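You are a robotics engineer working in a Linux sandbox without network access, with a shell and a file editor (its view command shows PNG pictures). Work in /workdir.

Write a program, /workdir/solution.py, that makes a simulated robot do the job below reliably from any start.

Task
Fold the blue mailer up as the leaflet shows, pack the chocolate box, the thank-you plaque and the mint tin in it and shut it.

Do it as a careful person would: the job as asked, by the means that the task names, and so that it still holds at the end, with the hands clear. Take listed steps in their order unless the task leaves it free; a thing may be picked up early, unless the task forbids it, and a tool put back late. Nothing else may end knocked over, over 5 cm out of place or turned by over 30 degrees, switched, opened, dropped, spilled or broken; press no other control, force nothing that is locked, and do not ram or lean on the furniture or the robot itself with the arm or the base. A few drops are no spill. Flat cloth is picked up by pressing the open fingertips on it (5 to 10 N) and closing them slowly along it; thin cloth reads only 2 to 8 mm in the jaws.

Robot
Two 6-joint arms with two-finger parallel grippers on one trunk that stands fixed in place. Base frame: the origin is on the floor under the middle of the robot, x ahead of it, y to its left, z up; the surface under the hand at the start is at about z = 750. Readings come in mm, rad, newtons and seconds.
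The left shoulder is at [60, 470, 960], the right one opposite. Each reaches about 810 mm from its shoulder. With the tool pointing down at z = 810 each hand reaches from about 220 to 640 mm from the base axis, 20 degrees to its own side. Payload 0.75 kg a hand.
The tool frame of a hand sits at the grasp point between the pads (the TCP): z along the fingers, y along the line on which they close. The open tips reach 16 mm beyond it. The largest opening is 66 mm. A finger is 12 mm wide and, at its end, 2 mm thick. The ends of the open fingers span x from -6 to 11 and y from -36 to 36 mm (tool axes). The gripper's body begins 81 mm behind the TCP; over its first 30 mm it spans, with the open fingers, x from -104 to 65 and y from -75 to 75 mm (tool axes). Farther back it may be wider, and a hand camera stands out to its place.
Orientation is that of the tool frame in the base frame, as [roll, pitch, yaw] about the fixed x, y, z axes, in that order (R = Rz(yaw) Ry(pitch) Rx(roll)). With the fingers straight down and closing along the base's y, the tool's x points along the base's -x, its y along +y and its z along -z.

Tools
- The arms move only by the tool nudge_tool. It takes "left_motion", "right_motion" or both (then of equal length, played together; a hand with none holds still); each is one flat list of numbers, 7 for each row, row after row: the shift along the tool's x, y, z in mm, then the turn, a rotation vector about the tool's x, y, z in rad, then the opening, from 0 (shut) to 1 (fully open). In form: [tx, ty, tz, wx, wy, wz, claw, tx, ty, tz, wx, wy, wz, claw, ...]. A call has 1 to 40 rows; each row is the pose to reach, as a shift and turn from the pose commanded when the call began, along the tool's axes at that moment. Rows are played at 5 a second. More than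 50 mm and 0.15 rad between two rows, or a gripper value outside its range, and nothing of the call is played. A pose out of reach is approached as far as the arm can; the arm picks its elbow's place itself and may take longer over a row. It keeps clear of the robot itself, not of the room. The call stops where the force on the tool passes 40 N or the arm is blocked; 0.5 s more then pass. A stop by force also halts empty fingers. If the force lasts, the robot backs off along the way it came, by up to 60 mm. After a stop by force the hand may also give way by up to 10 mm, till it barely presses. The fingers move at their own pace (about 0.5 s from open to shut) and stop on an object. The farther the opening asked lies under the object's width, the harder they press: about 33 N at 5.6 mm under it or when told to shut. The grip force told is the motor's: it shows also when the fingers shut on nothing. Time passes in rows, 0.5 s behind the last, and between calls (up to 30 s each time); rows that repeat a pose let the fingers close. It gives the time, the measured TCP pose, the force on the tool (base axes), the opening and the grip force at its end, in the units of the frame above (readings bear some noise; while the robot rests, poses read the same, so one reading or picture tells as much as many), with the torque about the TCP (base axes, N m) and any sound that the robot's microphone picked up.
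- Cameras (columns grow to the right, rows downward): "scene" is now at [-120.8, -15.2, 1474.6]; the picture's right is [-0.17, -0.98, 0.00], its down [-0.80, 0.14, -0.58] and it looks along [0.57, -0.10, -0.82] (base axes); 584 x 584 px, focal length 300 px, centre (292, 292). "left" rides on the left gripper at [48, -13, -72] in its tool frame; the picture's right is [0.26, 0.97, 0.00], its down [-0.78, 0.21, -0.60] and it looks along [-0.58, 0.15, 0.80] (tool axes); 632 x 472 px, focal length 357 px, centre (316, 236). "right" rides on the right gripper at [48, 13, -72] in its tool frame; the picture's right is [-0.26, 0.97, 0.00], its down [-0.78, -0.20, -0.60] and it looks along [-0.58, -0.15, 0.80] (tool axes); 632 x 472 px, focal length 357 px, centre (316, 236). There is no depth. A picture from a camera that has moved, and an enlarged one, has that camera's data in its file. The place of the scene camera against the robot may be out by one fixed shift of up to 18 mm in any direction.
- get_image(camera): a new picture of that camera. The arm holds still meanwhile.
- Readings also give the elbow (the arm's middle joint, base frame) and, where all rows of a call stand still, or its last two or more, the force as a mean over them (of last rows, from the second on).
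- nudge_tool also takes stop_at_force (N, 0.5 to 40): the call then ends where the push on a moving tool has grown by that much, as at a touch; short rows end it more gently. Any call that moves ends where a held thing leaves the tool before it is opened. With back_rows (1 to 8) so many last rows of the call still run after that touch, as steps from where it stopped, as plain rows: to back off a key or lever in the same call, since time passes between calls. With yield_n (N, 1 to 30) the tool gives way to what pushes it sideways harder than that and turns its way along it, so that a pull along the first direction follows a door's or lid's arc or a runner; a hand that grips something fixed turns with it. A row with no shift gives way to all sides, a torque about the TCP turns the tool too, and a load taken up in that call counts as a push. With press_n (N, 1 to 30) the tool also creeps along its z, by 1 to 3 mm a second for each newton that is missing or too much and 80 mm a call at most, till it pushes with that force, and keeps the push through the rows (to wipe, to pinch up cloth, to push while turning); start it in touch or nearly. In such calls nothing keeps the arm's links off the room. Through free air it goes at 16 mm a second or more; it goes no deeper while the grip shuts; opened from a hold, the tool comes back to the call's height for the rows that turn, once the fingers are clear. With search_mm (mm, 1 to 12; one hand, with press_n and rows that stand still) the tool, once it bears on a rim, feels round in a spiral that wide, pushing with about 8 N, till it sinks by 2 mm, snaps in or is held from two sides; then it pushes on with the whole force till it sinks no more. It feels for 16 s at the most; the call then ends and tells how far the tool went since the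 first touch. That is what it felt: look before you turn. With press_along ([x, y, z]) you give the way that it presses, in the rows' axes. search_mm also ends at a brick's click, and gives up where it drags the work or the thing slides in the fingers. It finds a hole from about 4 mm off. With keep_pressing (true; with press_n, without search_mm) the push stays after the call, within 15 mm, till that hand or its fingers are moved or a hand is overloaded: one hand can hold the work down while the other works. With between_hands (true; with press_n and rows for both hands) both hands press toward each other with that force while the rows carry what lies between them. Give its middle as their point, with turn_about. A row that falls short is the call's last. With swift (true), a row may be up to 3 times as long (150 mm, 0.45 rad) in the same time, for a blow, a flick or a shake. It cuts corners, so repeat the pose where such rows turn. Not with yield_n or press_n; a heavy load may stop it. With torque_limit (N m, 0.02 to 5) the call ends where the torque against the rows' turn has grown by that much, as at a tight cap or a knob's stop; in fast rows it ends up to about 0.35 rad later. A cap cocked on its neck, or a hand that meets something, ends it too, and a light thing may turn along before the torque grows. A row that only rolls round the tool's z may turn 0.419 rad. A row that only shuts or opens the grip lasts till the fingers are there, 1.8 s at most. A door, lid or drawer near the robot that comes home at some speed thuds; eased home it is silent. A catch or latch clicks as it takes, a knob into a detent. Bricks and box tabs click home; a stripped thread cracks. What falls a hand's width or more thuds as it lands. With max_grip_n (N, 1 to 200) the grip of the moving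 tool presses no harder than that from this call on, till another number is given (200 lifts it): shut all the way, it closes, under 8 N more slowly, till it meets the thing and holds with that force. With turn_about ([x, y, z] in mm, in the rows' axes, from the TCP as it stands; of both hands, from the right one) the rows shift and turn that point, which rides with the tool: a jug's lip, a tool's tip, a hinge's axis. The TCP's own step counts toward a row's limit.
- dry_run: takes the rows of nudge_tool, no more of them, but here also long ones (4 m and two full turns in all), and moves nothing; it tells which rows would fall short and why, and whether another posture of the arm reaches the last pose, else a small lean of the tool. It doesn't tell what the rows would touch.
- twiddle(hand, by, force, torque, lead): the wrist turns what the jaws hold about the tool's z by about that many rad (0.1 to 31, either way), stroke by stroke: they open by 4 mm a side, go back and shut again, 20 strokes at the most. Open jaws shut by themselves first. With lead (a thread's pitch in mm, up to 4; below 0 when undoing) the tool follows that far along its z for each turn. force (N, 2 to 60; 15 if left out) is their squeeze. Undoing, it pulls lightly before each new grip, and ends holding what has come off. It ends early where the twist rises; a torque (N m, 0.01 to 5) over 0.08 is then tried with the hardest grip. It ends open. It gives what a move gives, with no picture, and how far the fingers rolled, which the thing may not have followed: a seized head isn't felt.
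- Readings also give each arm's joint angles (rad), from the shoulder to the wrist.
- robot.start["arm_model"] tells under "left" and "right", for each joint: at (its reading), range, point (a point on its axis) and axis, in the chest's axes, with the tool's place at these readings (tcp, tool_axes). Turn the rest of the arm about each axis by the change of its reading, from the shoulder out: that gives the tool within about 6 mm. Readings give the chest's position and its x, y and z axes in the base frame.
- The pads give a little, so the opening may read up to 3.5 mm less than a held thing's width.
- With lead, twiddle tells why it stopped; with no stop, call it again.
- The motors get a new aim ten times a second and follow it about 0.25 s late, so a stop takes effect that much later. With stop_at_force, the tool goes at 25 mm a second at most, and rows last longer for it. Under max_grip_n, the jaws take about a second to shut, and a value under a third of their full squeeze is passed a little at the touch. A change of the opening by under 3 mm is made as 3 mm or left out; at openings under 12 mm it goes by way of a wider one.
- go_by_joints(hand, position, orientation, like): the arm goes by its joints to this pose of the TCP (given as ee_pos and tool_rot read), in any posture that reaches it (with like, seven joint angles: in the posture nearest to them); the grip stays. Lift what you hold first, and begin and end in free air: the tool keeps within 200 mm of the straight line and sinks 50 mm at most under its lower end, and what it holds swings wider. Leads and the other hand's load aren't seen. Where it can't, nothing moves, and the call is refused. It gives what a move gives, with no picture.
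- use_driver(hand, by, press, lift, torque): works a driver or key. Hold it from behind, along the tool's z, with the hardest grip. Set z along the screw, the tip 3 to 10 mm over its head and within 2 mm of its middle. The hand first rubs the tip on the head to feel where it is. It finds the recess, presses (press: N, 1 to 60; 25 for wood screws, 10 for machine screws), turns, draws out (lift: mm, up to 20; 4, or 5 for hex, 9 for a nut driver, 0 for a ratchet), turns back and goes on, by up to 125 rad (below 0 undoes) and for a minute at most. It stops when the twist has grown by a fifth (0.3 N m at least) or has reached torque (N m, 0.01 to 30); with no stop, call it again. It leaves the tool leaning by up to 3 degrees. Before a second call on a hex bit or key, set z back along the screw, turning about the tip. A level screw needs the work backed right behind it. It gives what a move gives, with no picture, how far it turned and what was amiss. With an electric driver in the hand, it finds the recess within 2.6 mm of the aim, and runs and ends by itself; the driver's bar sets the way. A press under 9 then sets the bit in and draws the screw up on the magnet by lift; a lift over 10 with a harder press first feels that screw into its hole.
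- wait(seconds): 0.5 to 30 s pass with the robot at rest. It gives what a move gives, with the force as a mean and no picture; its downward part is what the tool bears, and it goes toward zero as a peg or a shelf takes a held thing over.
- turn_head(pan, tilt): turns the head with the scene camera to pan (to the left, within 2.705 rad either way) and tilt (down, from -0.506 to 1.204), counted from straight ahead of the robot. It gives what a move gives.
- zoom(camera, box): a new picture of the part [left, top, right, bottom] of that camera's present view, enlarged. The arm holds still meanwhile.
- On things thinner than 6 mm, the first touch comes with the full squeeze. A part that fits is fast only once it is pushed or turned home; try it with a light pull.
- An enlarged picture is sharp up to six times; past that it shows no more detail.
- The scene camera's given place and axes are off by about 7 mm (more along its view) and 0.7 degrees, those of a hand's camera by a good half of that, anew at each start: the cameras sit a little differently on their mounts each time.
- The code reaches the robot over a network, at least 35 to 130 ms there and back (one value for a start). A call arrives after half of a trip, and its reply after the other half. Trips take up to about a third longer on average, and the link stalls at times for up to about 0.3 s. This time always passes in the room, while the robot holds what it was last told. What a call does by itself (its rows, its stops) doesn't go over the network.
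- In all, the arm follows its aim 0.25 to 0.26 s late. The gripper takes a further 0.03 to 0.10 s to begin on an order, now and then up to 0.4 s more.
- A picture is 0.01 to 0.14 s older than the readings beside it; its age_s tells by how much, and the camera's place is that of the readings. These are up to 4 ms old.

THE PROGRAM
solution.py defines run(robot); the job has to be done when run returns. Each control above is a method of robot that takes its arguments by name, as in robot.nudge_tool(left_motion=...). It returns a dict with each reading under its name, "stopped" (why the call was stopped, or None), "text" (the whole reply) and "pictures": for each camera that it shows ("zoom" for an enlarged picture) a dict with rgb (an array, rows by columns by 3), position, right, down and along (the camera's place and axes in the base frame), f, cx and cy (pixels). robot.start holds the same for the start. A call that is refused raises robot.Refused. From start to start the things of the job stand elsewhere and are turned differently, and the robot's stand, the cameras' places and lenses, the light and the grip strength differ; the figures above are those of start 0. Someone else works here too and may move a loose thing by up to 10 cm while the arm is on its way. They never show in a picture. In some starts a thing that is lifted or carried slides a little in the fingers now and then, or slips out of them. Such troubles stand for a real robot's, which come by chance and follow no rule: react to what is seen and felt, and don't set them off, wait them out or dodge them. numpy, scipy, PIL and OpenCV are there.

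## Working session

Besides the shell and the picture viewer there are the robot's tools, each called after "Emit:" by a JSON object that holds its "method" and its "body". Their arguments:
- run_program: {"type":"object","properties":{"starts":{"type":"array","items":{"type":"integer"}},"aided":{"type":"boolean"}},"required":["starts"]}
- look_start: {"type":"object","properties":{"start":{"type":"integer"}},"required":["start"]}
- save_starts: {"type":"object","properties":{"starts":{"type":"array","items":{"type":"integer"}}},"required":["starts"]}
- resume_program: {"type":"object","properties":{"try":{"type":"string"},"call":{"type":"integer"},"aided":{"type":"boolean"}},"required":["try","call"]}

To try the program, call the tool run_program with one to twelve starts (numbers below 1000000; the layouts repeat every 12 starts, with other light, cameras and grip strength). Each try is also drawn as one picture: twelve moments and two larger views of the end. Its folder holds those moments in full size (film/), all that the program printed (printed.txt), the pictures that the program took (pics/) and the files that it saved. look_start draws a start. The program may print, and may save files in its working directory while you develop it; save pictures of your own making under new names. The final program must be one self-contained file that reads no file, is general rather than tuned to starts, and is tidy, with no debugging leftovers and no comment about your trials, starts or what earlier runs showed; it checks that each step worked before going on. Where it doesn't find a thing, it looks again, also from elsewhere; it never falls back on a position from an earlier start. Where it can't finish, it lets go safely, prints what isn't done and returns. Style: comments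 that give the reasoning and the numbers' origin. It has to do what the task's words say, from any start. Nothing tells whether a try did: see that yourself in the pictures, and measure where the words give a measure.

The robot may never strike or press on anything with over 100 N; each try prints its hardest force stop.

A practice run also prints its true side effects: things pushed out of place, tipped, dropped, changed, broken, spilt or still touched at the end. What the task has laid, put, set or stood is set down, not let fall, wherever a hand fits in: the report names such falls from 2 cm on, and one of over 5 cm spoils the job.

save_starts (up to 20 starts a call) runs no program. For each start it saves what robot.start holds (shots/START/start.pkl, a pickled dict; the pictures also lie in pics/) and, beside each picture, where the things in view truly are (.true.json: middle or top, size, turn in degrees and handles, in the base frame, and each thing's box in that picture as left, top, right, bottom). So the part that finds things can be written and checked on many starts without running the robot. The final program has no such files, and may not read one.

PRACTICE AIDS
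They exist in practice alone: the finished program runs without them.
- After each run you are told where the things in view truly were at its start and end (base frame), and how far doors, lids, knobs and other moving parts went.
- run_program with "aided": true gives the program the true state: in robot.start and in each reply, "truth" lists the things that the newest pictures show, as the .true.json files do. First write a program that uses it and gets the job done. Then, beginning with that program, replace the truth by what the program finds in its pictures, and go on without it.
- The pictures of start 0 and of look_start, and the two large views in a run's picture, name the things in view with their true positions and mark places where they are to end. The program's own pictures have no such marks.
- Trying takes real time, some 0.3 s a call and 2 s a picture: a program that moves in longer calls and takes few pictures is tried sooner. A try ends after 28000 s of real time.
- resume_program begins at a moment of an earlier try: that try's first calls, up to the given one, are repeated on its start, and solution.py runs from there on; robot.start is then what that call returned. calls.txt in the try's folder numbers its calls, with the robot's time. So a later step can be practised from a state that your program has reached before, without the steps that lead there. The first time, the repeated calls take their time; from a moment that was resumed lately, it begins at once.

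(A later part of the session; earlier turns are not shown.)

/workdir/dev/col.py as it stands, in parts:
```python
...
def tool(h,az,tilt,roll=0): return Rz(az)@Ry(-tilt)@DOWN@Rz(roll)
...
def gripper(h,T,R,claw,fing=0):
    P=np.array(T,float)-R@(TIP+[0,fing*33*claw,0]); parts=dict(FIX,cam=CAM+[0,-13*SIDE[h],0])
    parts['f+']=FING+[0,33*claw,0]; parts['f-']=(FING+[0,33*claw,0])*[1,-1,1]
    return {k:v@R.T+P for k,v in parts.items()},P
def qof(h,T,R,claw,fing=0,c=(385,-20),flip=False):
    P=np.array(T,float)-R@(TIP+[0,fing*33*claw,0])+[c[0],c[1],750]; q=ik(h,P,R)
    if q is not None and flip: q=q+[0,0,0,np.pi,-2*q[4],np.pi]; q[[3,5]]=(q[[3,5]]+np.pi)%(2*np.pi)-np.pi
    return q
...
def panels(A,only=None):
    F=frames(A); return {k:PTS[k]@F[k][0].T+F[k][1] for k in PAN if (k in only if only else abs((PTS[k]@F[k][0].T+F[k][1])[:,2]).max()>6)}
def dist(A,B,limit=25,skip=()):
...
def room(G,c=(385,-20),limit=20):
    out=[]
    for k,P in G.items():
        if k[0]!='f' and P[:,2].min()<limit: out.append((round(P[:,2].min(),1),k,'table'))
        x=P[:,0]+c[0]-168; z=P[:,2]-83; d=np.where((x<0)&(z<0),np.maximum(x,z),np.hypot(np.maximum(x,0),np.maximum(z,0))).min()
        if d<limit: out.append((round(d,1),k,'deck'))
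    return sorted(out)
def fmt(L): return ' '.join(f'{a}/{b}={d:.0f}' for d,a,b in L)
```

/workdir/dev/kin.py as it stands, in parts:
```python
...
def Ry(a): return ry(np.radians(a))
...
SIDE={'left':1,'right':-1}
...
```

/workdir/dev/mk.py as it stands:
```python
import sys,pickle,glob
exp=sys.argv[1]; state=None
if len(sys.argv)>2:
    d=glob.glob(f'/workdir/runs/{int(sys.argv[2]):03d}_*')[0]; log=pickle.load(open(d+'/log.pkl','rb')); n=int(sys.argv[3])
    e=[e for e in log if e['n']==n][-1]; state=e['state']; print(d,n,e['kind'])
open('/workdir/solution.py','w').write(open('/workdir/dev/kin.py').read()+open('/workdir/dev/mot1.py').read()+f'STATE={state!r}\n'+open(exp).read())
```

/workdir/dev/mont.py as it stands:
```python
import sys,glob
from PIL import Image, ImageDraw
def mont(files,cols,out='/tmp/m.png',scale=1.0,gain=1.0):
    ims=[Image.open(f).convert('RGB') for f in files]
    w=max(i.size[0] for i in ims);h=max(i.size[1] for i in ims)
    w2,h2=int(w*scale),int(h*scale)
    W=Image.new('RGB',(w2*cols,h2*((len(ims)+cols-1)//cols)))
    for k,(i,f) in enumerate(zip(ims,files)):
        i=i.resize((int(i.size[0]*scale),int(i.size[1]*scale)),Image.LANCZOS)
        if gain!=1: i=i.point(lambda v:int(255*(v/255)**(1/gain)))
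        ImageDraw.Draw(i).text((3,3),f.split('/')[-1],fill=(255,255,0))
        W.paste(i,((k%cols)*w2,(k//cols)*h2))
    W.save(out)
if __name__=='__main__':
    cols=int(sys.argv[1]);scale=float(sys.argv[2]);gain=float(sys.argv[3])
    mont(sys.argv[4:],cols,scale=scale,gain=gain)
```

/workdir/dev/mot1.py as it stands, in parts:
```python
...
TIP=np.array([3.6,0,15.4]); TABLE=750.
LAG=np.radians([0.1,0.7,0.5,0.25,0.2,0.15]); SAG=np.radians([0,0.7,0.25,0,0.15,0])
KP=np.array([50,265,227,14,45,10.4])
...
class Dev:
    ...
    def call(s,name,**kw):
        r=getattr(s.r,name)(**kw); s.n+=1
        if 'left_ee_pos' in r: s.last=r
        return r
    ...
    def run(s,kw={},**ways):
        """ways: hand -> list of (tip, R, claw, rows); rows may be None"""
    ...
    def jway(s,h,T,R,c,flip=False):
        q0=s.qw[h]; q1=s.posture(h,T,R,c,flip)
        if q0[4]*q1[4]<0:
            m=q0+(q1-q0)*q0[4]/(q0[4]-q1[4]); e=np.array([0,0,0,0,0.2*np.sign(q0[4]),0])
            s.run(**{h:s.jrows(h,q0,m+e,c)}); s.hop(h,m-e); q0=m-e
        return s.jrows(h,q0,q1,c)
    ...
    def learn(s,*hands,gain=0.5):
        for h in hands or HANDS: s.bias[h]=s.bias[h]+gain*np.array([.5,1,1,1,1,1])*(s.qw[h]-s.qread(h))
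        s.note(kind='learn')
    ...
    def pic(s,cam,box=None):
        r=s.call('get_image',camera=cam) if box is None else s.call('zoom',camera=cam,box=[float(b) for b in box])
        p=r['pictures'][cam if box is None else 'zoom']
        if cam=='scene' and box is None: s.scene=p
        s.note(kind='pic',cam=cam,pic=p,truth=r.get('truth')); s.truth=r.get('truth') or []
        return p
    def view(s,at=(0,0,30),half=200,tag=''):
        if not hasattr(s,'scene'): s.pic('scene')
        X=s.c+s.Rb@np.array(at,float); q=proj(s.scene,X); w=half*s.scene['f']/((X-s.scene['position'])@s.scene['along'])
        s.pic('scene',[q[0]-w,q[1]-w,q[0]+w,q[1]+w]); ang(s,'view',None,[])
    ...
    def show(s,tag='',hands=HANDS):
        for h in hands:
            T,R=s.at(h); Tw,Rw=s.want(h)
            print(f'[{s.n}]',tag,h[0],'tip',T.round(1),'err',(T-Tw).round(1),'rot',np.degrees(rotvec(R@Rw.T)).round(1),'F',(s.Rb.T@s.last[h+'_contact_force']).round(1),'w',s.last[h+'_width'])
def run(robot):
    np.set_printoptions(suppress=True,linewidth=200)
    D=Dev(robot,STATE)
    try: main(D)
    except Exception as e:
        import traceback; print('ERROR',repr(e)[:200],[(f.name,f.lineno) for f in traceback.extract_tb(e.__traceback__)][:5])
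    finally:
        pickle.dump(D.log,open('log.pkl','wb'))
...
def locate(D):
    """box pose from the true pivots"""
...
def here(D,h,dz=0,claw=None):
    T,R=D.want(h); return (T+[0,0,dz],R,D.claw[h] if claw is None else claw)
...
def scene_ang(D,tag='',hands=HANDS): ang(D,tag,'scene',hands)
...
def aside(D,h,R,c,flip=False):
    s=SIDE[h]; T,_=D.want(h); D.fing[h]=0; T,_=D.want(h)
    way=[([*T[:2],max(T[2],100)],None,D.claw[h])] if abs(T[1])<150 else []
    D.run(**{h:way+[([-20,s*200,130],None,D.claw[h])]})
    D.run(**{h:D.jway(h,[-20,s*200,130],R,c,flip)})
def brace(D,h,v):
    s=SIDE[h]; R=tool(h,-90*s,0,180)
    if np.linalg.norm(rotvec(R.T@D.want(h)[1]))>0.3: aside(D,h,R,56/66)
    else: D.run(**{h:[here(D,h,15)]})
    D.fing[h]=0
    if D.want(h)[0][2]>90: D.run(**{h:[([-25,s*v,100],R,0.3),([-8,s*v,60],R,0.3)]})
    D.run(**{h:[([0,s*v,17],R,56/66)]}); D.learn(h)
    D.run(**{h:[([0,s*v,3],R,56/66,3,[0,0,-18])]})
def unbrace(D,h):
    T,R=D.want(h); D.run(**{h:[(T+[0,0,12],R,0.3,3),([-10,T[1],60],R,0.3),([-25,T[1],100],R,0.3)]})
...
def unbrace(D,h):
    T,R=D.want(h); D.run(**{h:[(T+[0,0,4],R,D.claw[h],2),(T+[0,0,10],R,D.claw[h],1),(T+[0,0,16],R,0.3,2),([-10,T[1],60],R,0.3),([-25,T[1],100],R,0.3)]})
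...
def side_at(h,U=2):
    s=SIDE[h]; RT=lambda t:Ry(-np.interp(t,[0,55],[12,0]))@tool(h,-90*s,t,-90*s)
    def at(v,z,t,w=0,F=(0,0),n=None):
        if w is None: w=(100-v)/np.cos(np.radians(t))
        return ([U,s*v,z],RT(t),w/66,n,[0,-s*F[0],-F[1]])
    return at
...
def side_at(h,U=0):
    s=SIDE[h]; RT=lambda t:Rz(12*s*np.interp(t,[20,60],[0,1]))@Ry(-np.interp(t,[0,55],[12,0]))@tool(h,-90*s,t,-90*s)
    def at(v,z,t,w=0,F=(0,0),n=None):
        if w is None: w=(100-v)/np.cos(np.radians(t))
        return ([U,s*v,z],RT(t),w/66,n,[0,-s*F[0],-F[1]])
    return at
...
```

Emit:
{"method": "resume_program", "body": {"try": "049_start2", "call": 203, "aided": true}}

```text
start 2: the program ran to its end; ended at 340 s after 13 calls; force stops 0; side effects: gift box is still touched; gift box lid is still touched; picture: runs/050_start2/film.png
truly, at the start (base frame, mm): blue mailer middle [346.0, -65.0, 751.0], turned -74.0 degrees; chocolate box middle [434.0, 375.0, 758.0], turned -63.0 degrees; blue mailer inside top [350.0, -64.0, 753.0], turned -74.0 degrees; thank-you plaque middle [287.0, -351.0, 758.0], turned -83.0 degrees; mint tin middle [449.0, -361.0, 758.0], turned -79.0 degrees; blue mailer left outer wall middle [309.0, 66.0, 751.0], turned to -0.0 degrees (shut 90.0, open 0.0); blue mailer left back ear middle [402.0, 76.0, 751.0], turned to 0.0 degrees (shut 90.0, open 0.0); blue mailer right inner wall middle [405.0, -274.0, 751.0], turned to 0.0 degrees (shut 90.0, open 0.0); blue mailer left wall top middle [297.0, 105.0, 751.0], turned to 0.0 degrees (shut 90.0, open 0.0); blue mailer back wall middle [436.0, -39.0, 751.0], turned to -0.0 degrees (shut 90.0, open 0.0); blue mailer right wall top middle [394.0, -235.0, 751.0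], turned to 0.0 degrees (shut 90.0, open 0.0); blue mailer left inner wall middle [286.0, 144.0, 751.0], turned to 0.0 degrees (shut 90.0, open 0.0); blue mailer left front ear middle [224.0, 25.0, 751.0], turned to -0.0 degrees (shut 90.0, open 0.0); blue mailer left lid wing middle [493.0, 96.0, 751.0], turned to 0.0 degrees (shut 90.0, open 0.0); blue mailer front wall middle [256.0, -91.0, 751.0], turned to -0.0 degrees (shut 90.0, open 0.0); blue mailer right outer wall middle [383.0, -196.0, 751.0], turned to -0.0 degrees (shut 90.0, open 0.0)
truly, at the end (base frame, mm): blue mailer middle [394.0, -18.0, 751.0], turned -83.0 degrees; chocolate box middle [434.0, 375.0, 758.0], turned -63.0 degrees; blue mailer inside top [398.0, -17.0, 753.0], turned -83.0 degrees; thank-you plaque middle [341.0, -360.0, 758.0], turned -82.0 degrees; mint tin middle [450.0, -355.0, 758.0], turned -79.0 degrees; blue mailer right inner wall middle [405.0, -108.0, 789.0], turned to 85.2 degrees (shut 90.0, open 0.0); blue mailer left wall top middle [381.0, 77.0, 827.0], turned to 81.3 degrees (shut 90.0, open 0.0); blue mailer left inner wall middle [382.0, 73.0, 791.0], turned to 98.1 degrees (shut 90.0, open 0.0); blue mailer left outer wall middle [381.0, 80.0, 789.0], turned to 89.7 degrees (shut 90.0, open 0.0); blue mailer back wall middle [452.0, -10.0, 789.0], turned to 87.0 degrees (shut 90.0, open 0.0); blue mailer front wall middle [337.0, -25.0, 789.0], turned to 88.8 degrees (shut 90.0, open 0.0); blue mailer left back ear middle [414.0, 81.0, 789.0], turned to 89.5 degrees (shut 90.0, open 0.0); blue mailer left front ear middle [350.0, 73.0, 788.0], turned to 89.5 degrees (shut 90.0, open 0.0); blue mailer left lid wing middle [475.0, 109.0, 867.0], turned to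 0.2 degrees (shut 90.0, open 0.0); blue mailer lid middle [490.0, -5.0, 867.0], turned to -39.2 degrees (shut 90.0, open 0.0); blue mailer right lid wing middle [501.0, -119.0, 870.0], turned to 9.6 degrees (shut 90.0, open 0.0)
truly, parts that move: blue mailer left outer wall turns from 90 (shut) to 0 (open) degrees: -0 at the start, -0 to 90.4 on the way, 89.7 at the end; blue mailer left back ear turns from 90 (shut) to 0 (open) degrees: 0 at the start, 0 to 98.8 on the way, 89.5 at the end; blue mailer right inner wall turns from 90 (shut) to 0 (open) degrees: 0 at the start, 0 to 85.2 on the way, 85.2 at the end; blue mailer left wall top turns from 90 (shut) to 0 (open) degrees: 0 at the start, -1.3 to 98.8 on the way, 81.3 at the end; blue mailer back wall turns from 90 (shut) to 0 (open) degrees: -0 at the start, -0 to 87 on the way, 87 at the end; blue mailer right wall top turns from 90 (shut) to 0 (open) degrees: 0 at the start, 0 to 0 on the way, 0 at the end; blue mailer left inner wall turns from 90 (shut) to 0 (open) degrees: 0 at the start, -0.1 to 106.6 on the way, 98.1 at the end; blue mailer left front ear turns from 90 (shut) to 0 (open) degrees: -0 at the start, -0 to 98.9 on the way, 89.5 at the end
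205  bw=87 fw=88 lbe=92 lfe=93 liw=60 low=90 lwt=99 lid=-41 riw=85 rwing=10 ([395.0, -19.0, 751.0], 6.0, 0)
[205]  l tip [ 5.6 67.5 20.3] err [ 5.6 -1.5  4.3] rot [-0.4 -1.   0.1] F [-5.1  9.   2.3] w 32.9
0.6
206 STOPPED stopped in row 4 (left hand): the held thing left the tool; the commanded pose is now the 
208  lbe=90 lfe=90 liw=99 low=89 lwt=74 lid=-40 ([395.0, -19.0, 751.0], 6.0, 0)
[208]  l tip [ 5.8 99.3 23.6] err [ 5.8 -0.7  1.6] rot [-0.  -1.5  0. ] F [  8.1 -13.6  -7.2] w 16.1
6.4
210  liw=106 low=90 lwt=70 ([394.0, -18.0, 751.0], 7.0, 0)
[210]  l tip [ 2.2 93.6 30.1] err [ 2.2 -6.4  4.1] rot [-0.9 -1.5 -0.6] F [  5.7 -12.3  -6. ] w 12.1
5.6
212  liw=107 lid=-39 ([394.0, -18.0, 751.0], 7.0, 0)
[212]  l tip [ 2.6 93.2 24.5] err [ 2.6 -6.8  6.5] rot [-1.1 -1.6 -0.4] F [ 0.8 -4.9  8.7] w 12.1
5.7
213 ['heard: click, click']
214  fw=89 liw=100 lwt=80 ([394.0, -18.0, 751.0], 7.0, 0)
[214]  l tip [ 2.1 95.5 21.3] err [ 2.1 -4.5  5.3] rot [-0.8 -1.3 -0.3] F [ 0.4 -3.3  8.9] w 9.0
6.2
216  liw=98 lwt=81 ([394.0, -18.0, 751.0], 7.0, 0)
[216]  l tip [  5.2  98.9 104.8] err [ 5.2 -1.1  3.8] rot [-0.2 -1.   0.3] F [-0.2 -0.4 -4.7] w 32.5
0.0
```

```bash
cd /workdir; cat > /tmp/c.py <<'E'
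exec(open('/workdir/dev/col.py').read())
lam=46; H=np.array([60.4,0,76.2])
for h,o in (('left','right'),('right','left')):
  s=SIDE[h]; n=h[0]
  Go,_=gripper(o,[-3,-s*52,3],tool(o,90*s,0,180),50/66)
  base=dict(fw=89,bw=87,lid=lam-87,lfe=90,lbe=90,rfe=90,rbe=90,low=90,lwt=90,liw=90,row=90,rwt=90,riw=90)
  for roll in (-90,90):
    print(h,roll)
    if h=='left':
      for th in (0,40,80,115,135):
        T=H+Ry(-lam)@[107.1,s*66,0]+Ry(-lam-th)@[36,0,0]; R=Ry(-lam-th)@tool(h,-90*s,90,roll*s)
        G,_=gripper(h,T,R,0.05); q=qof(h,T,R,0); q2=qof(h,T,R,0,flip=True)
        Pn=panels(dict(base,tf=th),['bw','lid',n+'wing',n+'wt'])
        print('tuck',th,np.degrees(q).round(0),np.degrees(q2[3:]).round(0),fmt(dist(G,Pn,15)),'|',fmt(dist(G,Go,25)),'|',fmt(room(G)),'|',fmt(dist(Go,panels(dict(base,tf=th),['tf','lid']),20)))
    f=-s if roll==-90 else s
    for nn,v,c,wa in ((-30,185,0,0),(-25,120,0,0),(10,122,0,40),(34,100,0.7,80),(32,70,0.8,120),(4,60,0.09,172)):
        T=H+Ry(-lam)@[58,s*v,nn]; R=Ry(-lam)@tool(h,-90*s,90,roll*s)
        G,_=gripper(h,T,R,c,f); q=qof(h,T,R,c,f); q2=qof(h,T,R,c,f,flip=True)
        Pn=panels(dict(base,tf=63,**{n+'wing':wa}),['bw','lid','tf',n+'wing',n+'wt',n+'ow'])
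        print('wing',nn,v,np.degrees(q).round(0),np.degrees(q2[3:]).round(0),fmt(dist(G,Pn,15)),'|',fmt(dist(G,Go,25)),'|',fmt(room(G)))
E
python3 /tmp/c.py
```

```text
left -90
tuck 0 [ -23.   53.   69. -103.   71.   80.] [  77.  -71. -100.] cam/lwing=11 |  |  | rail/lid=2 f+/lid=13
tuck 40 [ -24.   48.   77. -105.   70.  124.] [ 75. -70. -56.] cam/lwing=4 |  |  | rail/lid=2 f+/lid=13
tuck 80 [ -26.   45.   85. -107.   71.  169.] [ 73. -71. -11.] cam/lwing=7 |  |  | rail/lid=2 f+/lid=13
tuck 115 [ -26.   46.   89. -109.   72. -151.] [ 71. -72.  29.] f-/lwing=1 rail/lwing=1 cam/lwing=14 |  |  | rail/lid=2 f+/lid=13
tuck 135 [ -26.   47.   89. -110.   72. -130.] [ 70. -72.  50.] f-/lwing=0 rail/lwing=1 f-/lid=8 |  |  | rail/lid=2 f+/lid=13
wing -30 185 [-11.  54.  89. -99.  83.  99.] [ 81. -83. -81.]  |  | 
wing -25 120 [ -19.   55.   85. -105.   78.   98.] [ 75. -78. -82.] f-/lwing=8 |  | 
wing 10 122 [ -20.   48.   94. -106.   78.  100.] [ 74. -78. -80.] f-/lwing=13 f+/lwing=15 |  | 
wing 34 100 [ -23.   49.   92. -108.   76.   99.] [ 72. -76. -81.] f-/lwing=6 |  | 
wing 32 70 [ -26.   52.   87. -110.   73.   97.] [ 70. -73. -83.] f-/lwing=1 |  | 
wing 4 60 [ -27.   53.   84. -110.   72.   97.] [ 70. -72. -83.] f-/lwing=0 f+/lid=2 f+/lwing=4 f-/lid=4 |  | 
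left 90
tuck 0 [ -23.   53.   70. -103.   71.  -98.] [ 77. -71.  82.]  |  |  | rail/lid=2 f+/lid=13
tuck 40 [ -24.   49.   77. -105.   71.  -55.] [ 75. -71. 125.]  |  |  | rail/lid=2 f+/lid=13
tuck 80 [ -25.   47.   84. -107.   71.  -11.] [ 73. -71. 169.] f+/lwing=9 |  |  | rail/lid=2 f+/lid=13
tuck 115 [ -26.   47.   87. -109.   72.   28.] [  71.  -72. -152.] f+/lwing=0 rail/lwing=1 f+/lid=13 |  |  | rail/lid=2 f+/lid=13
tuck 135 [ -26.   48.   87. -109.   72.   49.] [  71.  -72. -131.] f+/lwing=0 rail/lwing=2 f+/lid=6 |  |  | rail/lid=2 f+/lid=13
wing -30 185 [-11.  54.  90. -99.  83. -79.] [ 81. -83. 101.]  |  | bracket/table=2
wing -25 120 [ -19.   55.   86. -105.   78.  -81.] [ 75. -78.  99.] f+/lwing=8 |  | bracket/table=5
wing 10 122 [ -20.   49.   95. -106.   78.  -79.] [ 74. -78. 101.] f+/lwing=13 f-/lwing=15 |  | 
wing 34 100 [ -23.   49.   93. -108.   76.  -80.] [ 72. -76. 100.] f+/lwing=6 |  | 
wing 32 70 [ -26.   52.   88. -110.   74.  -81.] [ 70. -74.  99.] f+/lwing=1 |  | 
wing 4 60 [ -27.   53.   85. -111.   73.  -82.] [ 69. -73.  98.] f+/lwing=1 f-/lid=2 f-/lwing=4 f+/lid=4 |  | 
right -90
wing -30 185 [   6.   53.   91.   95.   86. -100.] [-85. -86.  80.]  |  | 
wing -25 120 [ 14.  54.  89. 101.  81. -99.] [-79. -81.  81.] f+/rwing=8 |  | 
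wing 10 122 [  15.   47.   97.  102.   81. -101.] [-78. -81.  79.] f+/rwing=13 f-/rwing=15 |  | 
wing 34 100 [  18.   48.   96.  104.   79. -101.] [-76. -79.  79.] f+/rwing=6 |  | 
wing 32 70 [ 21.  50.  92. 107.  77. -99.] [-73. -77.  81.] f+/rwing=2 |  | 
wing 4 60 [ 22.  51.  89. 108.  76. -99.] [-72. -76.  81.] f+/rwing=1 f-/lid=2 f-/rwing=4 f+/lid=4 |  | 
right 90
wing -30 185 [ 6. 53. 92. 95. 86. 79.] [ -85.  -86. -101.]  |  | bracket/table=2
wing -25 120 [ 15.  54.  90. 102.  81.  80.] [ -78.  -81. -100.] f-/rwing=8 |  | bracket/table=5
wing 10 122 [ 15.  47.  98. 103.  81.  78.] [ -77.  -81. -102.] f-/rwing=13 f+/rwing=15 |  | 
wing 34 100 [ 18.  48.  97. 105.  80.  78.] [ -75.  -80. -102.] f-/rwing=6 |  | 
wing 32 70 [ 21.  50.  93. 107.  77.  79.] [ -73.  -77. -101.] f-/rwing=2 |  | 
wing 4 60 [ 22.  51.  90. 108.  76.  80.] [ -72.  -76. -100.] f-/rwing=1 f+/lid=2 f+/rwing=4 f-/lid=4 |  | 
```

```bash
cd /workdir; sed -i 's/LAG=np.radians(\[0.1,0.7,0.5,0.25,0.2,0.15\])/LAG=np.radians([0.1,0.85,0.47,0.25,0.2,0.15])/' dev/mot1.py; cat >> dev/mot1.py <<'E'
HINGE=np.array([60.4,0,76.2])
def seat(D,h):
    at=side_at(h); D.fing[h]=-SIDE[h]
    D.run(**{h:[at(60,105,68,0),at(60,92,68,0),at(60,81,68,0,(0,14),4),at(60,81,68,0,(0,14),4)]}); scene_ang(D,'pressed',[h])
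    D.run(**{h:[at(60,100,68,0,n=3),at(170,110,60,0)]})
def tuck_bend(D,h,lam=46,top=112):
    s=SIDE[h]; D.fing[h]=0; D.bias[h]*=0
    def P(th,v,c,n=None): return (HINGE+Ry(-lam)@[107.1,s*v,0]+Ry(-lam-th)@[34,0,0],Ry(-lam-th)@tool(h,-90*s,90,-90*s),c,n)
    D.run(**{h:D.jway(h,*P(0,200,1)[:3],flip=True)}); D.run(**{h:[P(0,110,1)]}); D.learn(h)
    D.run(**{h:[P(0,66,1),P(0,66,0,5)]}); scene_ang(D,'pinched',[h]); D.show('',[h])
    D.run(**{h:[P(t,66,0,3) for t in np.linspace(16,top,7)]}); scene_ang(D,'bent',[h]); D.show('',[h]); D.call('wait',seconds=3)
    D.run(**{h:[P(t,66,0,3) for t in (95,80,64)]+[P(64,66,0.5,3),P(64,190,0.5)]}); scene_ang(D,'off',[h])
def wing(D,h,lam=46,wait=1.5):
    s=SIDE[h]; D.fing[h]=-s; R=Ry(-lam)@tool(h,-90*s,90,-90*s); D.bias[h]*=0
    P=lambda n,v,c,k=None,F=(0,0):(HINGE+Ry(-lam)@[60,s*v,n],R,c,k,Ry(-lam)@[0,-s*F[1],F[0]])
    D.run(**{h:D.jway(h,*P(-30,195,0)[:3],flip=True)}); D.run(**{h:[P(-30,170,0)]}); D.learn(h)
    D.run(**{h:[P(-26,125,0),P(0,127,0,3,(2,0)),P(18,122,0.3,2,(2,1)),P(30,108,0.7,2,(1,2)),P(34,90,0.85,2,(0,2.5))]}); scene_ang(D,'90',[h])
    D.run(**{h:[P(30,74,0.8,2,(0,2.5)),P(22,62,0.6,2,(0,2)),P(14,58,0.4,2,(0,1))]}); scene_ang(D,'peg',[h])
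    D.run(**{h:[P(4,58,0.07,3)]}); D.call('wait',seconds=wait); scene_ang(D,'pinch',[h]); D.show('',[h])
    D.run(**{h:[P(30,58,0.8,3),P(50,62,1,2),P(72,70,1,2)]}); scene_ang(D,'open',[h])
    D.run(**{h:[P(72,190,1)]}); scene_ang(D,'off',[h])
E
python3 - <<'E'
s=open('/workdir/dev/mot1.py').read()
s=s.replace("""    D.run(**{h:[P(30,58,0.8,3),P(50,62,1,2),P(72,70,1,2)]}); scene_ang(D,'open',[h])
    D.run(**{h:[P(72,190,1)]}); scene_ang(D,'off',[h])""","""    D.run(**{h:[P(30,58,0.8,3),P(50,70,1,2),P(56,90,1,2)]}); scene_ang(D,'open',[h])
    D.run(**{h:[P(56,190,1)]}); scene_ang(D,'off',[h])""")
open('/workdir/dev/mot1.py','w').write(s)
E
cat > /tmp/e.py <<'E'
def main(D):
    h,o='left','right'
    seat(D,h); tuck_bend(D,h); wing(D,h)
    unbrace(D,o); aside(D,o,tool(o,90,67),0,True); brace(D,h,52); wing(D,o); unbrace(D,h); aside(D,h,tool(h,0,0),1); locate(D); D.view([30,0,80],200)
E
python3 dev/mk.py /tmp/e.py 50 216
```

```text
/workdir/runs/050_start2 216 pic
```

Emit:
{"method": "resume_program", "body": {"try": "050_start2", "call": 216, "aided": true}}

```text
start 2: the program ran to its end; ended at 435 s after 57 calls; force stops 0; side effects: none; picture: runs/051_start2/film.png
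truly, at the start (base frame, mm): blue mailer middle [346.0, -65.0, 751.0], turned -74.0 degrees; chocolate box middle [434.0, 375.0, 758.0], turned -63.0 degrees; blue mailer inside top [350.0, -64.0, 753.0], turned -74.0 degrees; thank-you plaque middle [287.0, -351.0, 758.0], turned -83.0 degrees; mint tin middle [449.0, -361.0, 758.0], turned -79.0 degrees; blue mailer left outer wall middle [309.0, 66.0, 751.0], turned to -0.0 degrees (shut 90.0, open 0.0); blue mailer left back ear middle [402.0, 76.0, 751.0], turned to 0.0 degrees (shut 90.0, open 0.0); blue mailer right inner wall middle [405.0, -274.0, 751.0], turned to 0.0 degrees (shut 90.0, open 0.0); blue mailer left wall top middle [297.0, 105.0, 751.0], turned to 0.0 degrees (shut 90.0, open 0.0); blue mailer back wall middle [436.0, -39.0, 751.0], turned to -0.0 degrees (shut 90.0, open 0.0); blue mailer right wall top middle [394.0, -235.0, 751.0], turned to 0.0 degrees (shut 90.0, open 0.0); blue mailer left inner wall middle [286.0, 144.0, 751.0], turned to 0.0 degrees (shut 90.0, open 0.0); blue mailer left front ear middle [224.0, 25.0, 751.0], turned to -0.0 degrees (shut 90.0, open 0.0); blue mailer left lid wing middle [493.0, 96.0, 751.0], turned to 0.0 degrees (shut 90.0, open 0.0); blue mailer front wall middle [256.0, -91.0, 751.0], turned to -0.0 degrees (shut 90.0, open 0.0); blue mailer right outer wall middle [383.0, -196.0, 751.0], turned to -0.0 degrees (shut 90.0, open 0.0)
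truly, at the end (base frame, mm): blue mailer middle [393.0, -16.0, 751.0], turned -83.0 degrees; chocolate box middle [434.0, 375.0, 758.0], turned -63.0 degrees; blue mailer inside top [397.0, -16.0, 753.0], turned -83.0 degrees; thank-you plaque middle [341.0, -360.0, 758.0], turned -82.0 degrees; mint tin middle [450.0, -355.0, 758.0], turned -79.0 degrees; blue mailer right lid wing middle [472.0, -91.0, 887.0], turned to 96.3 degrees (shut 90.0, open 0.0); blue mailer left wall top middle [382.0, 78.0, 827.0], turned to 88.9 degrees (shut 90.0, open 0.0); blue mailer left lid wing middle [450.0, 79.0, 887.0], turned to 89.0 degrees (shut 90.0, open 0.0); blue mailer left outer wall middle [381.0, 81.0, 789.0], turned to 89.6 degrees (shut 90.0, open 0.0); blue mailer left front ear middle [350.0, 74.0, 788.0], turned to 89.5 degrees (shut 90.0, open 0.0); blue mailer left inner wall middle [382.0, 74.0, 790.0], turned to 90.6 degrees (shut 90.0, open 0.0); blue mailer right wall top middle [405.0, -111.0, 826.0], turned to 93.9 degrees (shut 90.0, open 0.0); blue mailer right outer wall middle [405.0, -114.0, 789.0], turned to 89.6 degrees (shut 90.0, open 0.0); blue mailer right inner wall middle [405.0, -107.0, 789.0], turned to 85.5 degrees (shut 90.0, open 0.0); blue mailer right front ear middle [374.0, -115.0, 788.0], turned to 89.5 degrees (shut 90.0, open 0.0); blue mailer lid middle [484.0, -5.0, 870.0], turned to -36.1 degrees (shut 90.0, open 0.0)
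truly, parts that move: blue mailer left outer wall turns from 90 (shut) to 0 (open) degrees: -0 at the start, -0 to 90.4 on the way, 89.6 at the end; blue mailer left back ear turns from 90 (shut) to 0 (open) degrees: 0 at the start, 0 to 0 on the way, 0 at the end; blue mailer right inner wall turns from 90 (shut) to 0 (open) degrees: 0 at the start, 0 to 85.5 on the way, 85.5 at the end; blue mailer left wall top turns from 90 (shut) to 0 (open) degrees: 0 at the start, 0 to 98.8 on the way, 88.9 at the end; blue mailer back wall turns from 90 (shut) to 0 (open) degrees: -0 at the start, -0 to 89.1 on the way, 89 at the end; blue mailer right wall top turns from 90 (shut) to 0 (open) degrees: 0 at the start, 0 to 94 on the way, 93.9 at the end; blue mailer left inner wall turns from 90 (shut) to 0 (open) degrees: 0 at the start, 0 to 106.6 on the way, 90.6 at the end; blue mailer left front ear turns from 90 (shut) to 0 (open) degrees: -0 at the start, -0 to 93.1 on the way, 89.5 at the end
218 pressed bw=87 fw=89 lfe=90 liw=91 low=90 lwt=90 lid=-39 riw=85 rwing=10 ([394.0, -18.0, 751.0], 7.0, 0) [-4.3 60.8 77.4]
221 hop left 1.2 [-0.1  0.2 -0.3  0.   0.7  0.2]
225 pinched bw=88 liw=90 lwt=89 lid=-42 ([394.0, -18.0, 751.0], 7.0, 0) [156.7  64.8 174.5]
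[225]  l tip [156.7  64.8 174.5] err [-1.7 -1.2 -3.2] rot [ 0.4  0.5 -0. ] F [-9.5  5.2  3.8] w 1.9
227 bent bw=87 lwing=-8 lid=-38 tf=109 ([394.0, -18.0, 751.0], 7.0, 0) [105.7  64.7 169.6]
[227]  l tip [105.7  64.7 169.6] err [ 2.5 -1.3  3.6] rot [-0.5  0.2  0.4] F [-0.3 -3.3  7.4] w 1.9
230 off lwing=-2 lid=-39 tf=62 ([394.0, -18.0, 751.0], 7.0, 0) [123.4 190.4 184.6]
234 90 bw=88 lwing=95 lid=-40 tf=61 ([394.0, -18.0, 751.0], 7.0, 0) [ 72.8  87.2 141.1]
236 peg lwing=156 lid=-45 ([394.0, -18.0, 751.0], 7.0, 0) [ 88.1  55.9 126.8]
239 pinch lwing=172 lid=-44 ([394.0, -18.0, 751.0], 7.0, 0) [ 96.   54.6 120. ]
[239]  l tip [ 96.   54.6 120. ] err [-3.3 -3.4 -2.1] rot [ 0.3  0.7 -0.3] F [ 2.7 -4.4  0. ] w 6.5
241 open lwing=98 lid=-43 ([394.0, -18.0, 751.0], 7.0, 0) [ 61.5  89.9 156.2]
243 off lwing=97 ([394.0, -18.0, 751.0], 7.0, 0) [ 62.8 190.4 158.7]
247 hop right 1.2 [ 0.1  0.3  0.4 -1.4  0.7  1.5]
251 hop left 1.2 [-0.1  0.2  0.4 -0.7 -0.1  1.1]
259 90 lid=-46 riw=86 rwing=96 rwt=94 ([391.0, -18.0, 751.0], 8.0, 0) [ 73.  -83.8 141.1]
261 peg lid=-47 rwing=152 tf=60 ([391.0, -18.0, 751.0], 8.0, 0) [ 88.1 -53.4 126. ]
264 pinch lid=-44 rwing=172 ([391.0, -18.0, 751.0], 8.0, 0) [ 96.9 -53.  117.9]
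[264]  r tip [ 96.9 -53.  117.9] err [-2.4  5.  -4.2] rot [-0.3  0.9  0.4] F [ 4.6  3.2 -1.9] w 6.8
266 open lid=-45 rwing=96 row=90 ([391.0, -18.0, 751.0], 8.0, 0) [ 61.2 -90.  154.5]
268 off liw=91 lwing=90 ([391.0, -18.0, 751.0], 8.0, 0) [  62.8 -190.8  156.5]
272 box [393.  -16.2] 7.0 fw=89 lfe=90 liw=91 lwing=89 low=90 lwt=89 lid=-36 riw=86 rwing=96 rwt=94 tf=60
273 view lwing=89 lid=-36 rfe=90 ([393.0, -16.0, 751.0], 7.0, 0)
```

```bash
cd /workdir; python3 dev/mont.py 1 1.0 1.5 $(ls runs/051_start2/pics/*zoom.png | tail -1)
```

```text
(no output)
```

View /tmp/m.png

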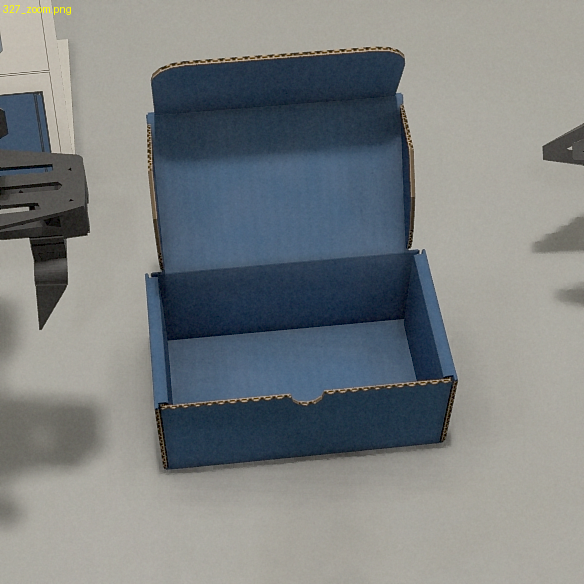

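```bash
cd /workdir; cat >> dev/mot1.py <<'E'
def pack(D,h,name,width,floor):
    s=SIDE[h]; D.fing[h]=0; D.bias[h]*=0; D.pic('scene')
    t=[t for t in D.truth if t['name']==name][0]; X=D.Rb.T@(np.array(t['centre'])-D.c); yaw=t['yaw']-np.degrees(np.arctan2(D.Rb[1,0],D.Rb[0,0]))
    yaw=(yaw+90*s+90)%180-90-90*s
    R=tool(h,yaw,0,180); RP=tool(h,-90*s,0,180); xy=X[:2]
    D.run(**{h:D.jway(h,[*xy,90],R,1)+[([*xy,28],R,1)]}); D.learn(h,gain=0.8)
    D.run(**{h:[([*xy,4],R,1,3)]}); D.show('down',[h])
    D.run({'max_grip_n':25},**{h:[([*xy,4],R,0,6)]}); D.show('grip',[h]); z0=D.at(h)[0][2]
    D.run(**{h:[([*xy,30],R,0,3),([-25,s*190,30],RP,0),([-25,s*180,100],RP,0),([-25,s*20,100],RP,0),([2,0,96],RP,0),([2,0,floor+z0+14],RP,0)]}); D.show('over',[h]); D.learn(h,gain=0.8)
    D.run(**{h:[([2,0,floor+z0],RP,0,3,[0,0,-2])]}); D.show('set',[h])
    c=(width+7)/66
    D.run({'max_grip_n':200},**{h:[([2,0,floor+z0+1],RP,c,3),([2,0,100],RP,c),([-25,s*20,105],RP,0.5),([-25,s*200,110],RP,0.5)]}); scene_ang(D,'',[])
    print([(t['name'],(D.Rb.T@(np.array(t['centre'])-D.c)).round(0),t['yaw'],t.get('tilt')) for t in D.truth if t['name']==name])
def shut(D,h='right',o='left',d=33,V=-15):
    s=SIDE[h]; so=SIDE[o]; D.fing[o]=0; D.bias[o]*=0; D.bias[h]*=0
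    RH=tool(o,-90*so,68,-90*so); R=tool(h,-90*s,50); D.fing[h]=s
    def P(e,th,w,n=3,out=0,F=0):
        e,a=np.radians([e,th-e]); K=np.array([59-107*np.cos(e),V,76+107*np.sin(e)]); nn=np.array([-np.sin(a),0,np.cos(a)])
        return (K+d*np.array([-np.cos(a),0,-np.sin(a)])+(1.4+out)*nn,R,w/66,n,-F*nn)
    D.run(**{o:D.jway(o,[-15,so*150,110],RH,0)+[([-15,so*91,96],RH,0)]}); D.learn(o,gain=0.8)
    D.run(**{o:[([-15,so*91,80.5],RH,0,4,[0,0,-15])]}); D.show('hold',[o])
    T=P(130,60,60,out=35)[0]
    D.run(**{h:D.jway(h,[T[0],s*170,T[2]],R,60/66)+[P(130,60,60,None,35)]}); D.learn(h); scene_ang(D,'behind',[h])
    for way in ([P(128,62,60,F=1),P(114,66,60,F=2),P(100,68,60,F=2)],[P(88,70,60,F=2),P(75,72,60,F=2)],[P(65,76,60,F=2),P(58,84,60,F=2.5)],[P(52,98,56,F=3.5),P(47,112,48,F=4.5)],[P(40,114,54,F=4.5),P(32,113,63,F=4.5)]):
        D.run(**{h:way}); scene_ang(D,'',[h]); D.show('',[h])
    D.view([0,0,70],150)
    D.fing[h]=-s; A=lambda z,F,n=3:([4,V,z],R,1,n,[0,0,-F])
    D.run(**{h:[A(99,3)]}); scene_ang(D,'',[h])
    D.run(**{o:[here(D,o,12),([-15,so*180,110],None,0)]})
    D.run(**{h:[A(88,4),A(77.5,8),A(77.5,8)]}); scene_ang(D,'down',[h]); D.call('wait',seconds=8)
    D.run(**{h:[A(90,0),A(130,0),([0,s*200,140],R,1)]}); scene_ang(D,'off',[]); D.call('wait',seconds=8); D.view([0,0,70],150)
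E
cat > /tmp/e.py <<'E'
def main(D):
    pack(D,'left','chocolate box',50,2.8); pack(D,'right','thank-you plaque',52,19.8); pack(D,'right','mint tin',45,35.8)
    locate(D); D.view([0,0,50],150); shut(D)
E
python3 dev/mk.py /tmp/e.py 51 273
```

```text
/workdir/runs/051_start2 273 pic
```

Emit:
{"method": "resume_program", "body": {"try": "051_start2", "call": 273, "aided": true}}

```text
start 2: the program ran to its end; ended at 542 s after 53 calls; force stops 0; side effects: gift box left roll is still touched; picture: runs/052_start2/film.png
truly, at the start (base frame, mm): blue mailer middle [346.0, -65.0, 751.0], turned -74.0 degrees; chocolate box middle [434.0, 375.0, 758.0], turned -63.0 degrees; blue mailer inside top [350.0, -64.0, 753.0], turned -74.0 degrees; thank-you plaque middle [287.0, -351.0, 758.0], turned -83.0 degrees; mint tin middle [449.0, -361.0, 758.0], turned -79.0 degrees; blue mailer left outer wall middle [309.0, 66.0, 751.0], turned to -0.0 degrees (shut 90.0, open 0.0); blue mailer left back ear middle [402.0, 76.0, 751.0], turned to 0.0 degrees (shut 90.0, open 0.0); blue mailer right inner wall middle [405.0, -274.0, 751.0], turned to 0.0 degrees (shut 90.0, open 0.0); blue mailer left wall top middle [297.0, 105.0, 751.0], turned to 0.0 degrees (shut 90.0, open 0.0); blue mailer back wall middle [436.0, -39.0, 751.0], turned to -0.0 degrees (shut 90.0, open 0.0); blue mailer right wall top middle [394.0, -235.0, 751.0], turned to 0.0 degrees (shut 90.0, open 0.0); blue mailer left inner wall middle [286.0, 144.0, 751.0], turned to 0.0 degrees (shut 90.0, open 0.0); blue mailer left front ear middle [224.0, 25.0, 751.0], turned to -0.0 degrees (shut 90.0, open 0.0); blue mailer left lid wing middle [493.0, 96.0, 751.0],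 turned to 0.0 degrees (shut 90.0, open 0.0); blue mailer front wall middle [256.0, -91.0, 751.0], turned to -0.0 degrees (shut 90.0, open 0.0); blue mailer right outer wall middle [383.0, -196.0, 751.0], turned to -0.0 degrees (shut 90.0, open 0.0)
truly, at the end (base frame, mm): blue mailer middle [431.0, 129.0, 771.0], turned -36.0 degrees; chocolate box middle [437.0, 126.0, 780.0], turned -37.0 degrees; blue mailer inside top [434.0, 132.0, 772.0], turned -36.0 degrees; thank-you plaque middle [441.0, 121.0, 796.0], turned -38.0 degrees; mint tin middle [444.0, 119.0, 811.0], turned -37.0 degrees; blue mailer left wall top middle [367.0, 178.0, 862.0], turned to 77.8 degrees (shut 90.0, open 0.0); blue mailer left lid wing middle [378.0, 168.0, 876.0], turned to 97.3 degrees (shut 90.0, open 0.0); blue mailer left inner wall middle [364.0, 178.0, 826.0], turned to 101.5 degrees (shut 90.0, open 0.0); blue mailer left outer wall middle [359.0, 182.0, 825.0], turned to 89.7 degrees (shut 90.0, open 0.0); blue mailer lid middle [459.0, 134.0, 881.0], turned to 46.8 degrees (shut 90.0, open 0.0); blue mailer front wall middle [405.0, 80.0, 810.0], turned to 90.6 degrees (shut 90.0, open 0.0); blue mailer tuck flap middle [422.0, 73.0, 910.0], turned to 61.9 degrees (shut 90.0, open 0.0); blue mailer back wall middle [470.0, 172.0, 806.0], turned to 89.9 degrees (shut 90.0, open 0.0); blue mailer right lid wing middle [513.0, 72.0, 847.0], turned to 95.8 degrees (shut 90.0, open 0.0); blue mailer right wall top middle [520.0, 69.0, 828.0], turned to 93.5 degrees (shut 90.0, open 0.0); blue mailer right inner wall middle [511.0, 74.0, 792.0], turned to 85.9 degrees (shut 90.0, open 0.0)
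truly, parts that move: blue mailer left outer wall turns from 90 (shut) to 0 (open) degrees: -0 at the start, -0 to 90.4 on the way, 89.7 at the end; blue mailer left back ear turns from 90 (shut) to 0 (open) degrees: 0 at the start, 0 to 0 on the way, 0 at the end; blue mailer right inner wall turns from 90 (shut) to 0 (open) degrees: 0 at the start, 0 to 85.9 on the way, 85.9 at the end; blue mailer left wall top turns from 90 (shut) to 0 (open) degrees: 0 at the start, 0 to 93.2 on the way, 77.8 at the end; blue mailer back wall turns from 90 (shut) to 0 (open) degrees: -0 at the start, -0 to 90.2 on the way, 89.9 at the end; blue mailer right wall top turns from 90 (shut) to 0 (open) degrees: 0 at the start, 0 to 93.9 on the way, 93.5 at the end; blue mailer left inner wall turns from 90 (shut) to 0 (open) degrees: 0 at the start, 0 to 101.5 on the way, 101.5 at the end; blue mailer left front ear turns from 90 (shut) to 0 (open) degrees: -0 at the start, -0 to 91 on the way, 89.5 at the end
-0.6  0.3  3.7] w 66.0
[287] grip r tip [ -94.  -334.4    2.6] err [-0.6  0.5 -1.4] rot [0.1 0.  0.1] F [0.  0.3 6.3] w 51.1
[288] over r tip [ 2.  -1.9 33.3] err [-0.  -1.9 -3.1] rot [-0.3  0.2  0.4] F [ 0.1 -0.1  1.8] w 51.1
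[289] set r tip [ 2.6 -1.2 23. ] err [ 0.6 -1.2  0.6] rot [-0.1  0.   0.1] F [ 1.4  1.  10.1] w 51.1
291  fw=89 ([395.0, -16.0, 751.0], 7.0, 0)
[('thank-you plaque', array([ 3., -1., 28.]), -83.0, 0)]
[294] down r tip [  14.6 -343.7    3.1] err [-0.9 -0.4 -0.9] rot [-0.1 -0.  -0.3] F [1.1 0.2 2. ] w 65.7
[295] grip r tip [  14.5 -343.9    2.5] err [-0.9 -0.7 -1.5] rot [-0.  -0.  -0.3] F [1.  0.1 5.7] w 44.0
[296] over r tip [ 1.9 -0.3 47.6] err [-0.1 -0.3 -4.7] rot [-0.3 -0.1 -0.3] F [0.5 1.  1.8] w 44.0
[297] set r tip [ 2.2 -1.  39.1] err [ 0.2 -1.   0.8] rot [-0.1  0.  -0.1] F [2.  3.2 9.2] w 44.0
299   ([395.0, -16.0, 751.0], 7.0, 0)
[('mint tin', array([ 2.,  1., 44.]), -82.0, 0)]
300 box [395.  -16.3] 7.0 fw=89 lfe=90 liw=91 lwing=89 low=90 lwt=89 rfe=90 riw=86 rwing=96 row=90 rwt=94
301 view  ([395.0, -16.0, 751.0], 7.0, 0)
[303] hold l tip [-17.7  93.6  77. ] err [-2.7  2.6 -3.5] rot [ 2.  -0.8 -1.4] F [-7.1 11.2 30.9] w 0.0
305 behind bw=89 lfe=91 liw=86 lwt=93 tf=60 ([395.0, -17.0, 751.0], 7.0, 0) [152.  -14.7 193. ]
307  bw=90 lid=0 tf=70 ([395.0, -17.0, 751.0], 7.0, 0) [ 47.8 -14.7 195.8]
[307]  r tip [ 47.8 -14.7 195.8] err [-2.5  0.3 -4.3] rot [-0.9  0.1  0.6] F [10.2  4.2  0.4] w 59.8
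309  lid=24 ([396.0, -17.0, 751.0], 7.0, 0) [ -3.6 -16.7 181.6]
[309]  r tip [ -3.6 -16.7 181.6] err [-2.  -1.7 -0.9] rot [-0.8 -0.4  0.6] F [7.7 4.8 0. ] w 59.5
311  lid=48 tf=72 ([396.0, -17.0, 751.0], 7.0, 0) [-32.6 -15.4 150.7]
[311]  r tip [-32.6 -15.4 150.7] err [-4.6 -0.4 -2.8] rot [-0.5 -0.   0.5] F [-4.2 -1.6  9. ] w 58.9
313  lfe=90 liw=87 lid=67 tf=74 ([405.0, -15.0, 751.0], 10.0, 0) [-29.5 -15.8 125.3]
[313]  r tip [-29.5 -15.8 125.3] err [-0.3 -0.8  0.4] rot [-0.3 -0.6  0.1] F [-12.5  -6.3   8.2] w 46.5
315  lwt=92 lid=80 tf=63 ([410.0, -13.0, 751.0], 12.0, 0) [-34.5 -16.7 101.7]
[315]  r tip [-34.5 -16.7 101.7] err [ 3.8 -1.7  1.4] rot [ 0.1 -0.3 -0.8] F [-4.1  1.6  6.6] w 62.6
316 view bw=86 tf=62 ([410.0, -13.0, 751.0], 12.0, 0)
318  fw=91 liw=89 lwing=95 lwt=90 lid=86 tf=61 ([466.0, 34.0, 751.0], 46.0, 0) [-16.   -9.2  90.6]
321 down bw=90 liw=101 lwing=97 lwt=78 lid=47 tf=62 ([432.0, 127.0, 770.0], 54.0, 10) [ -3.2 -28.8  53.5]
324 off  ([432.0, 128.0, 770.0], 54.0, 10)
326 view liw=102 ([431.0, 129.0, 771.0], 54.0, 10)
```

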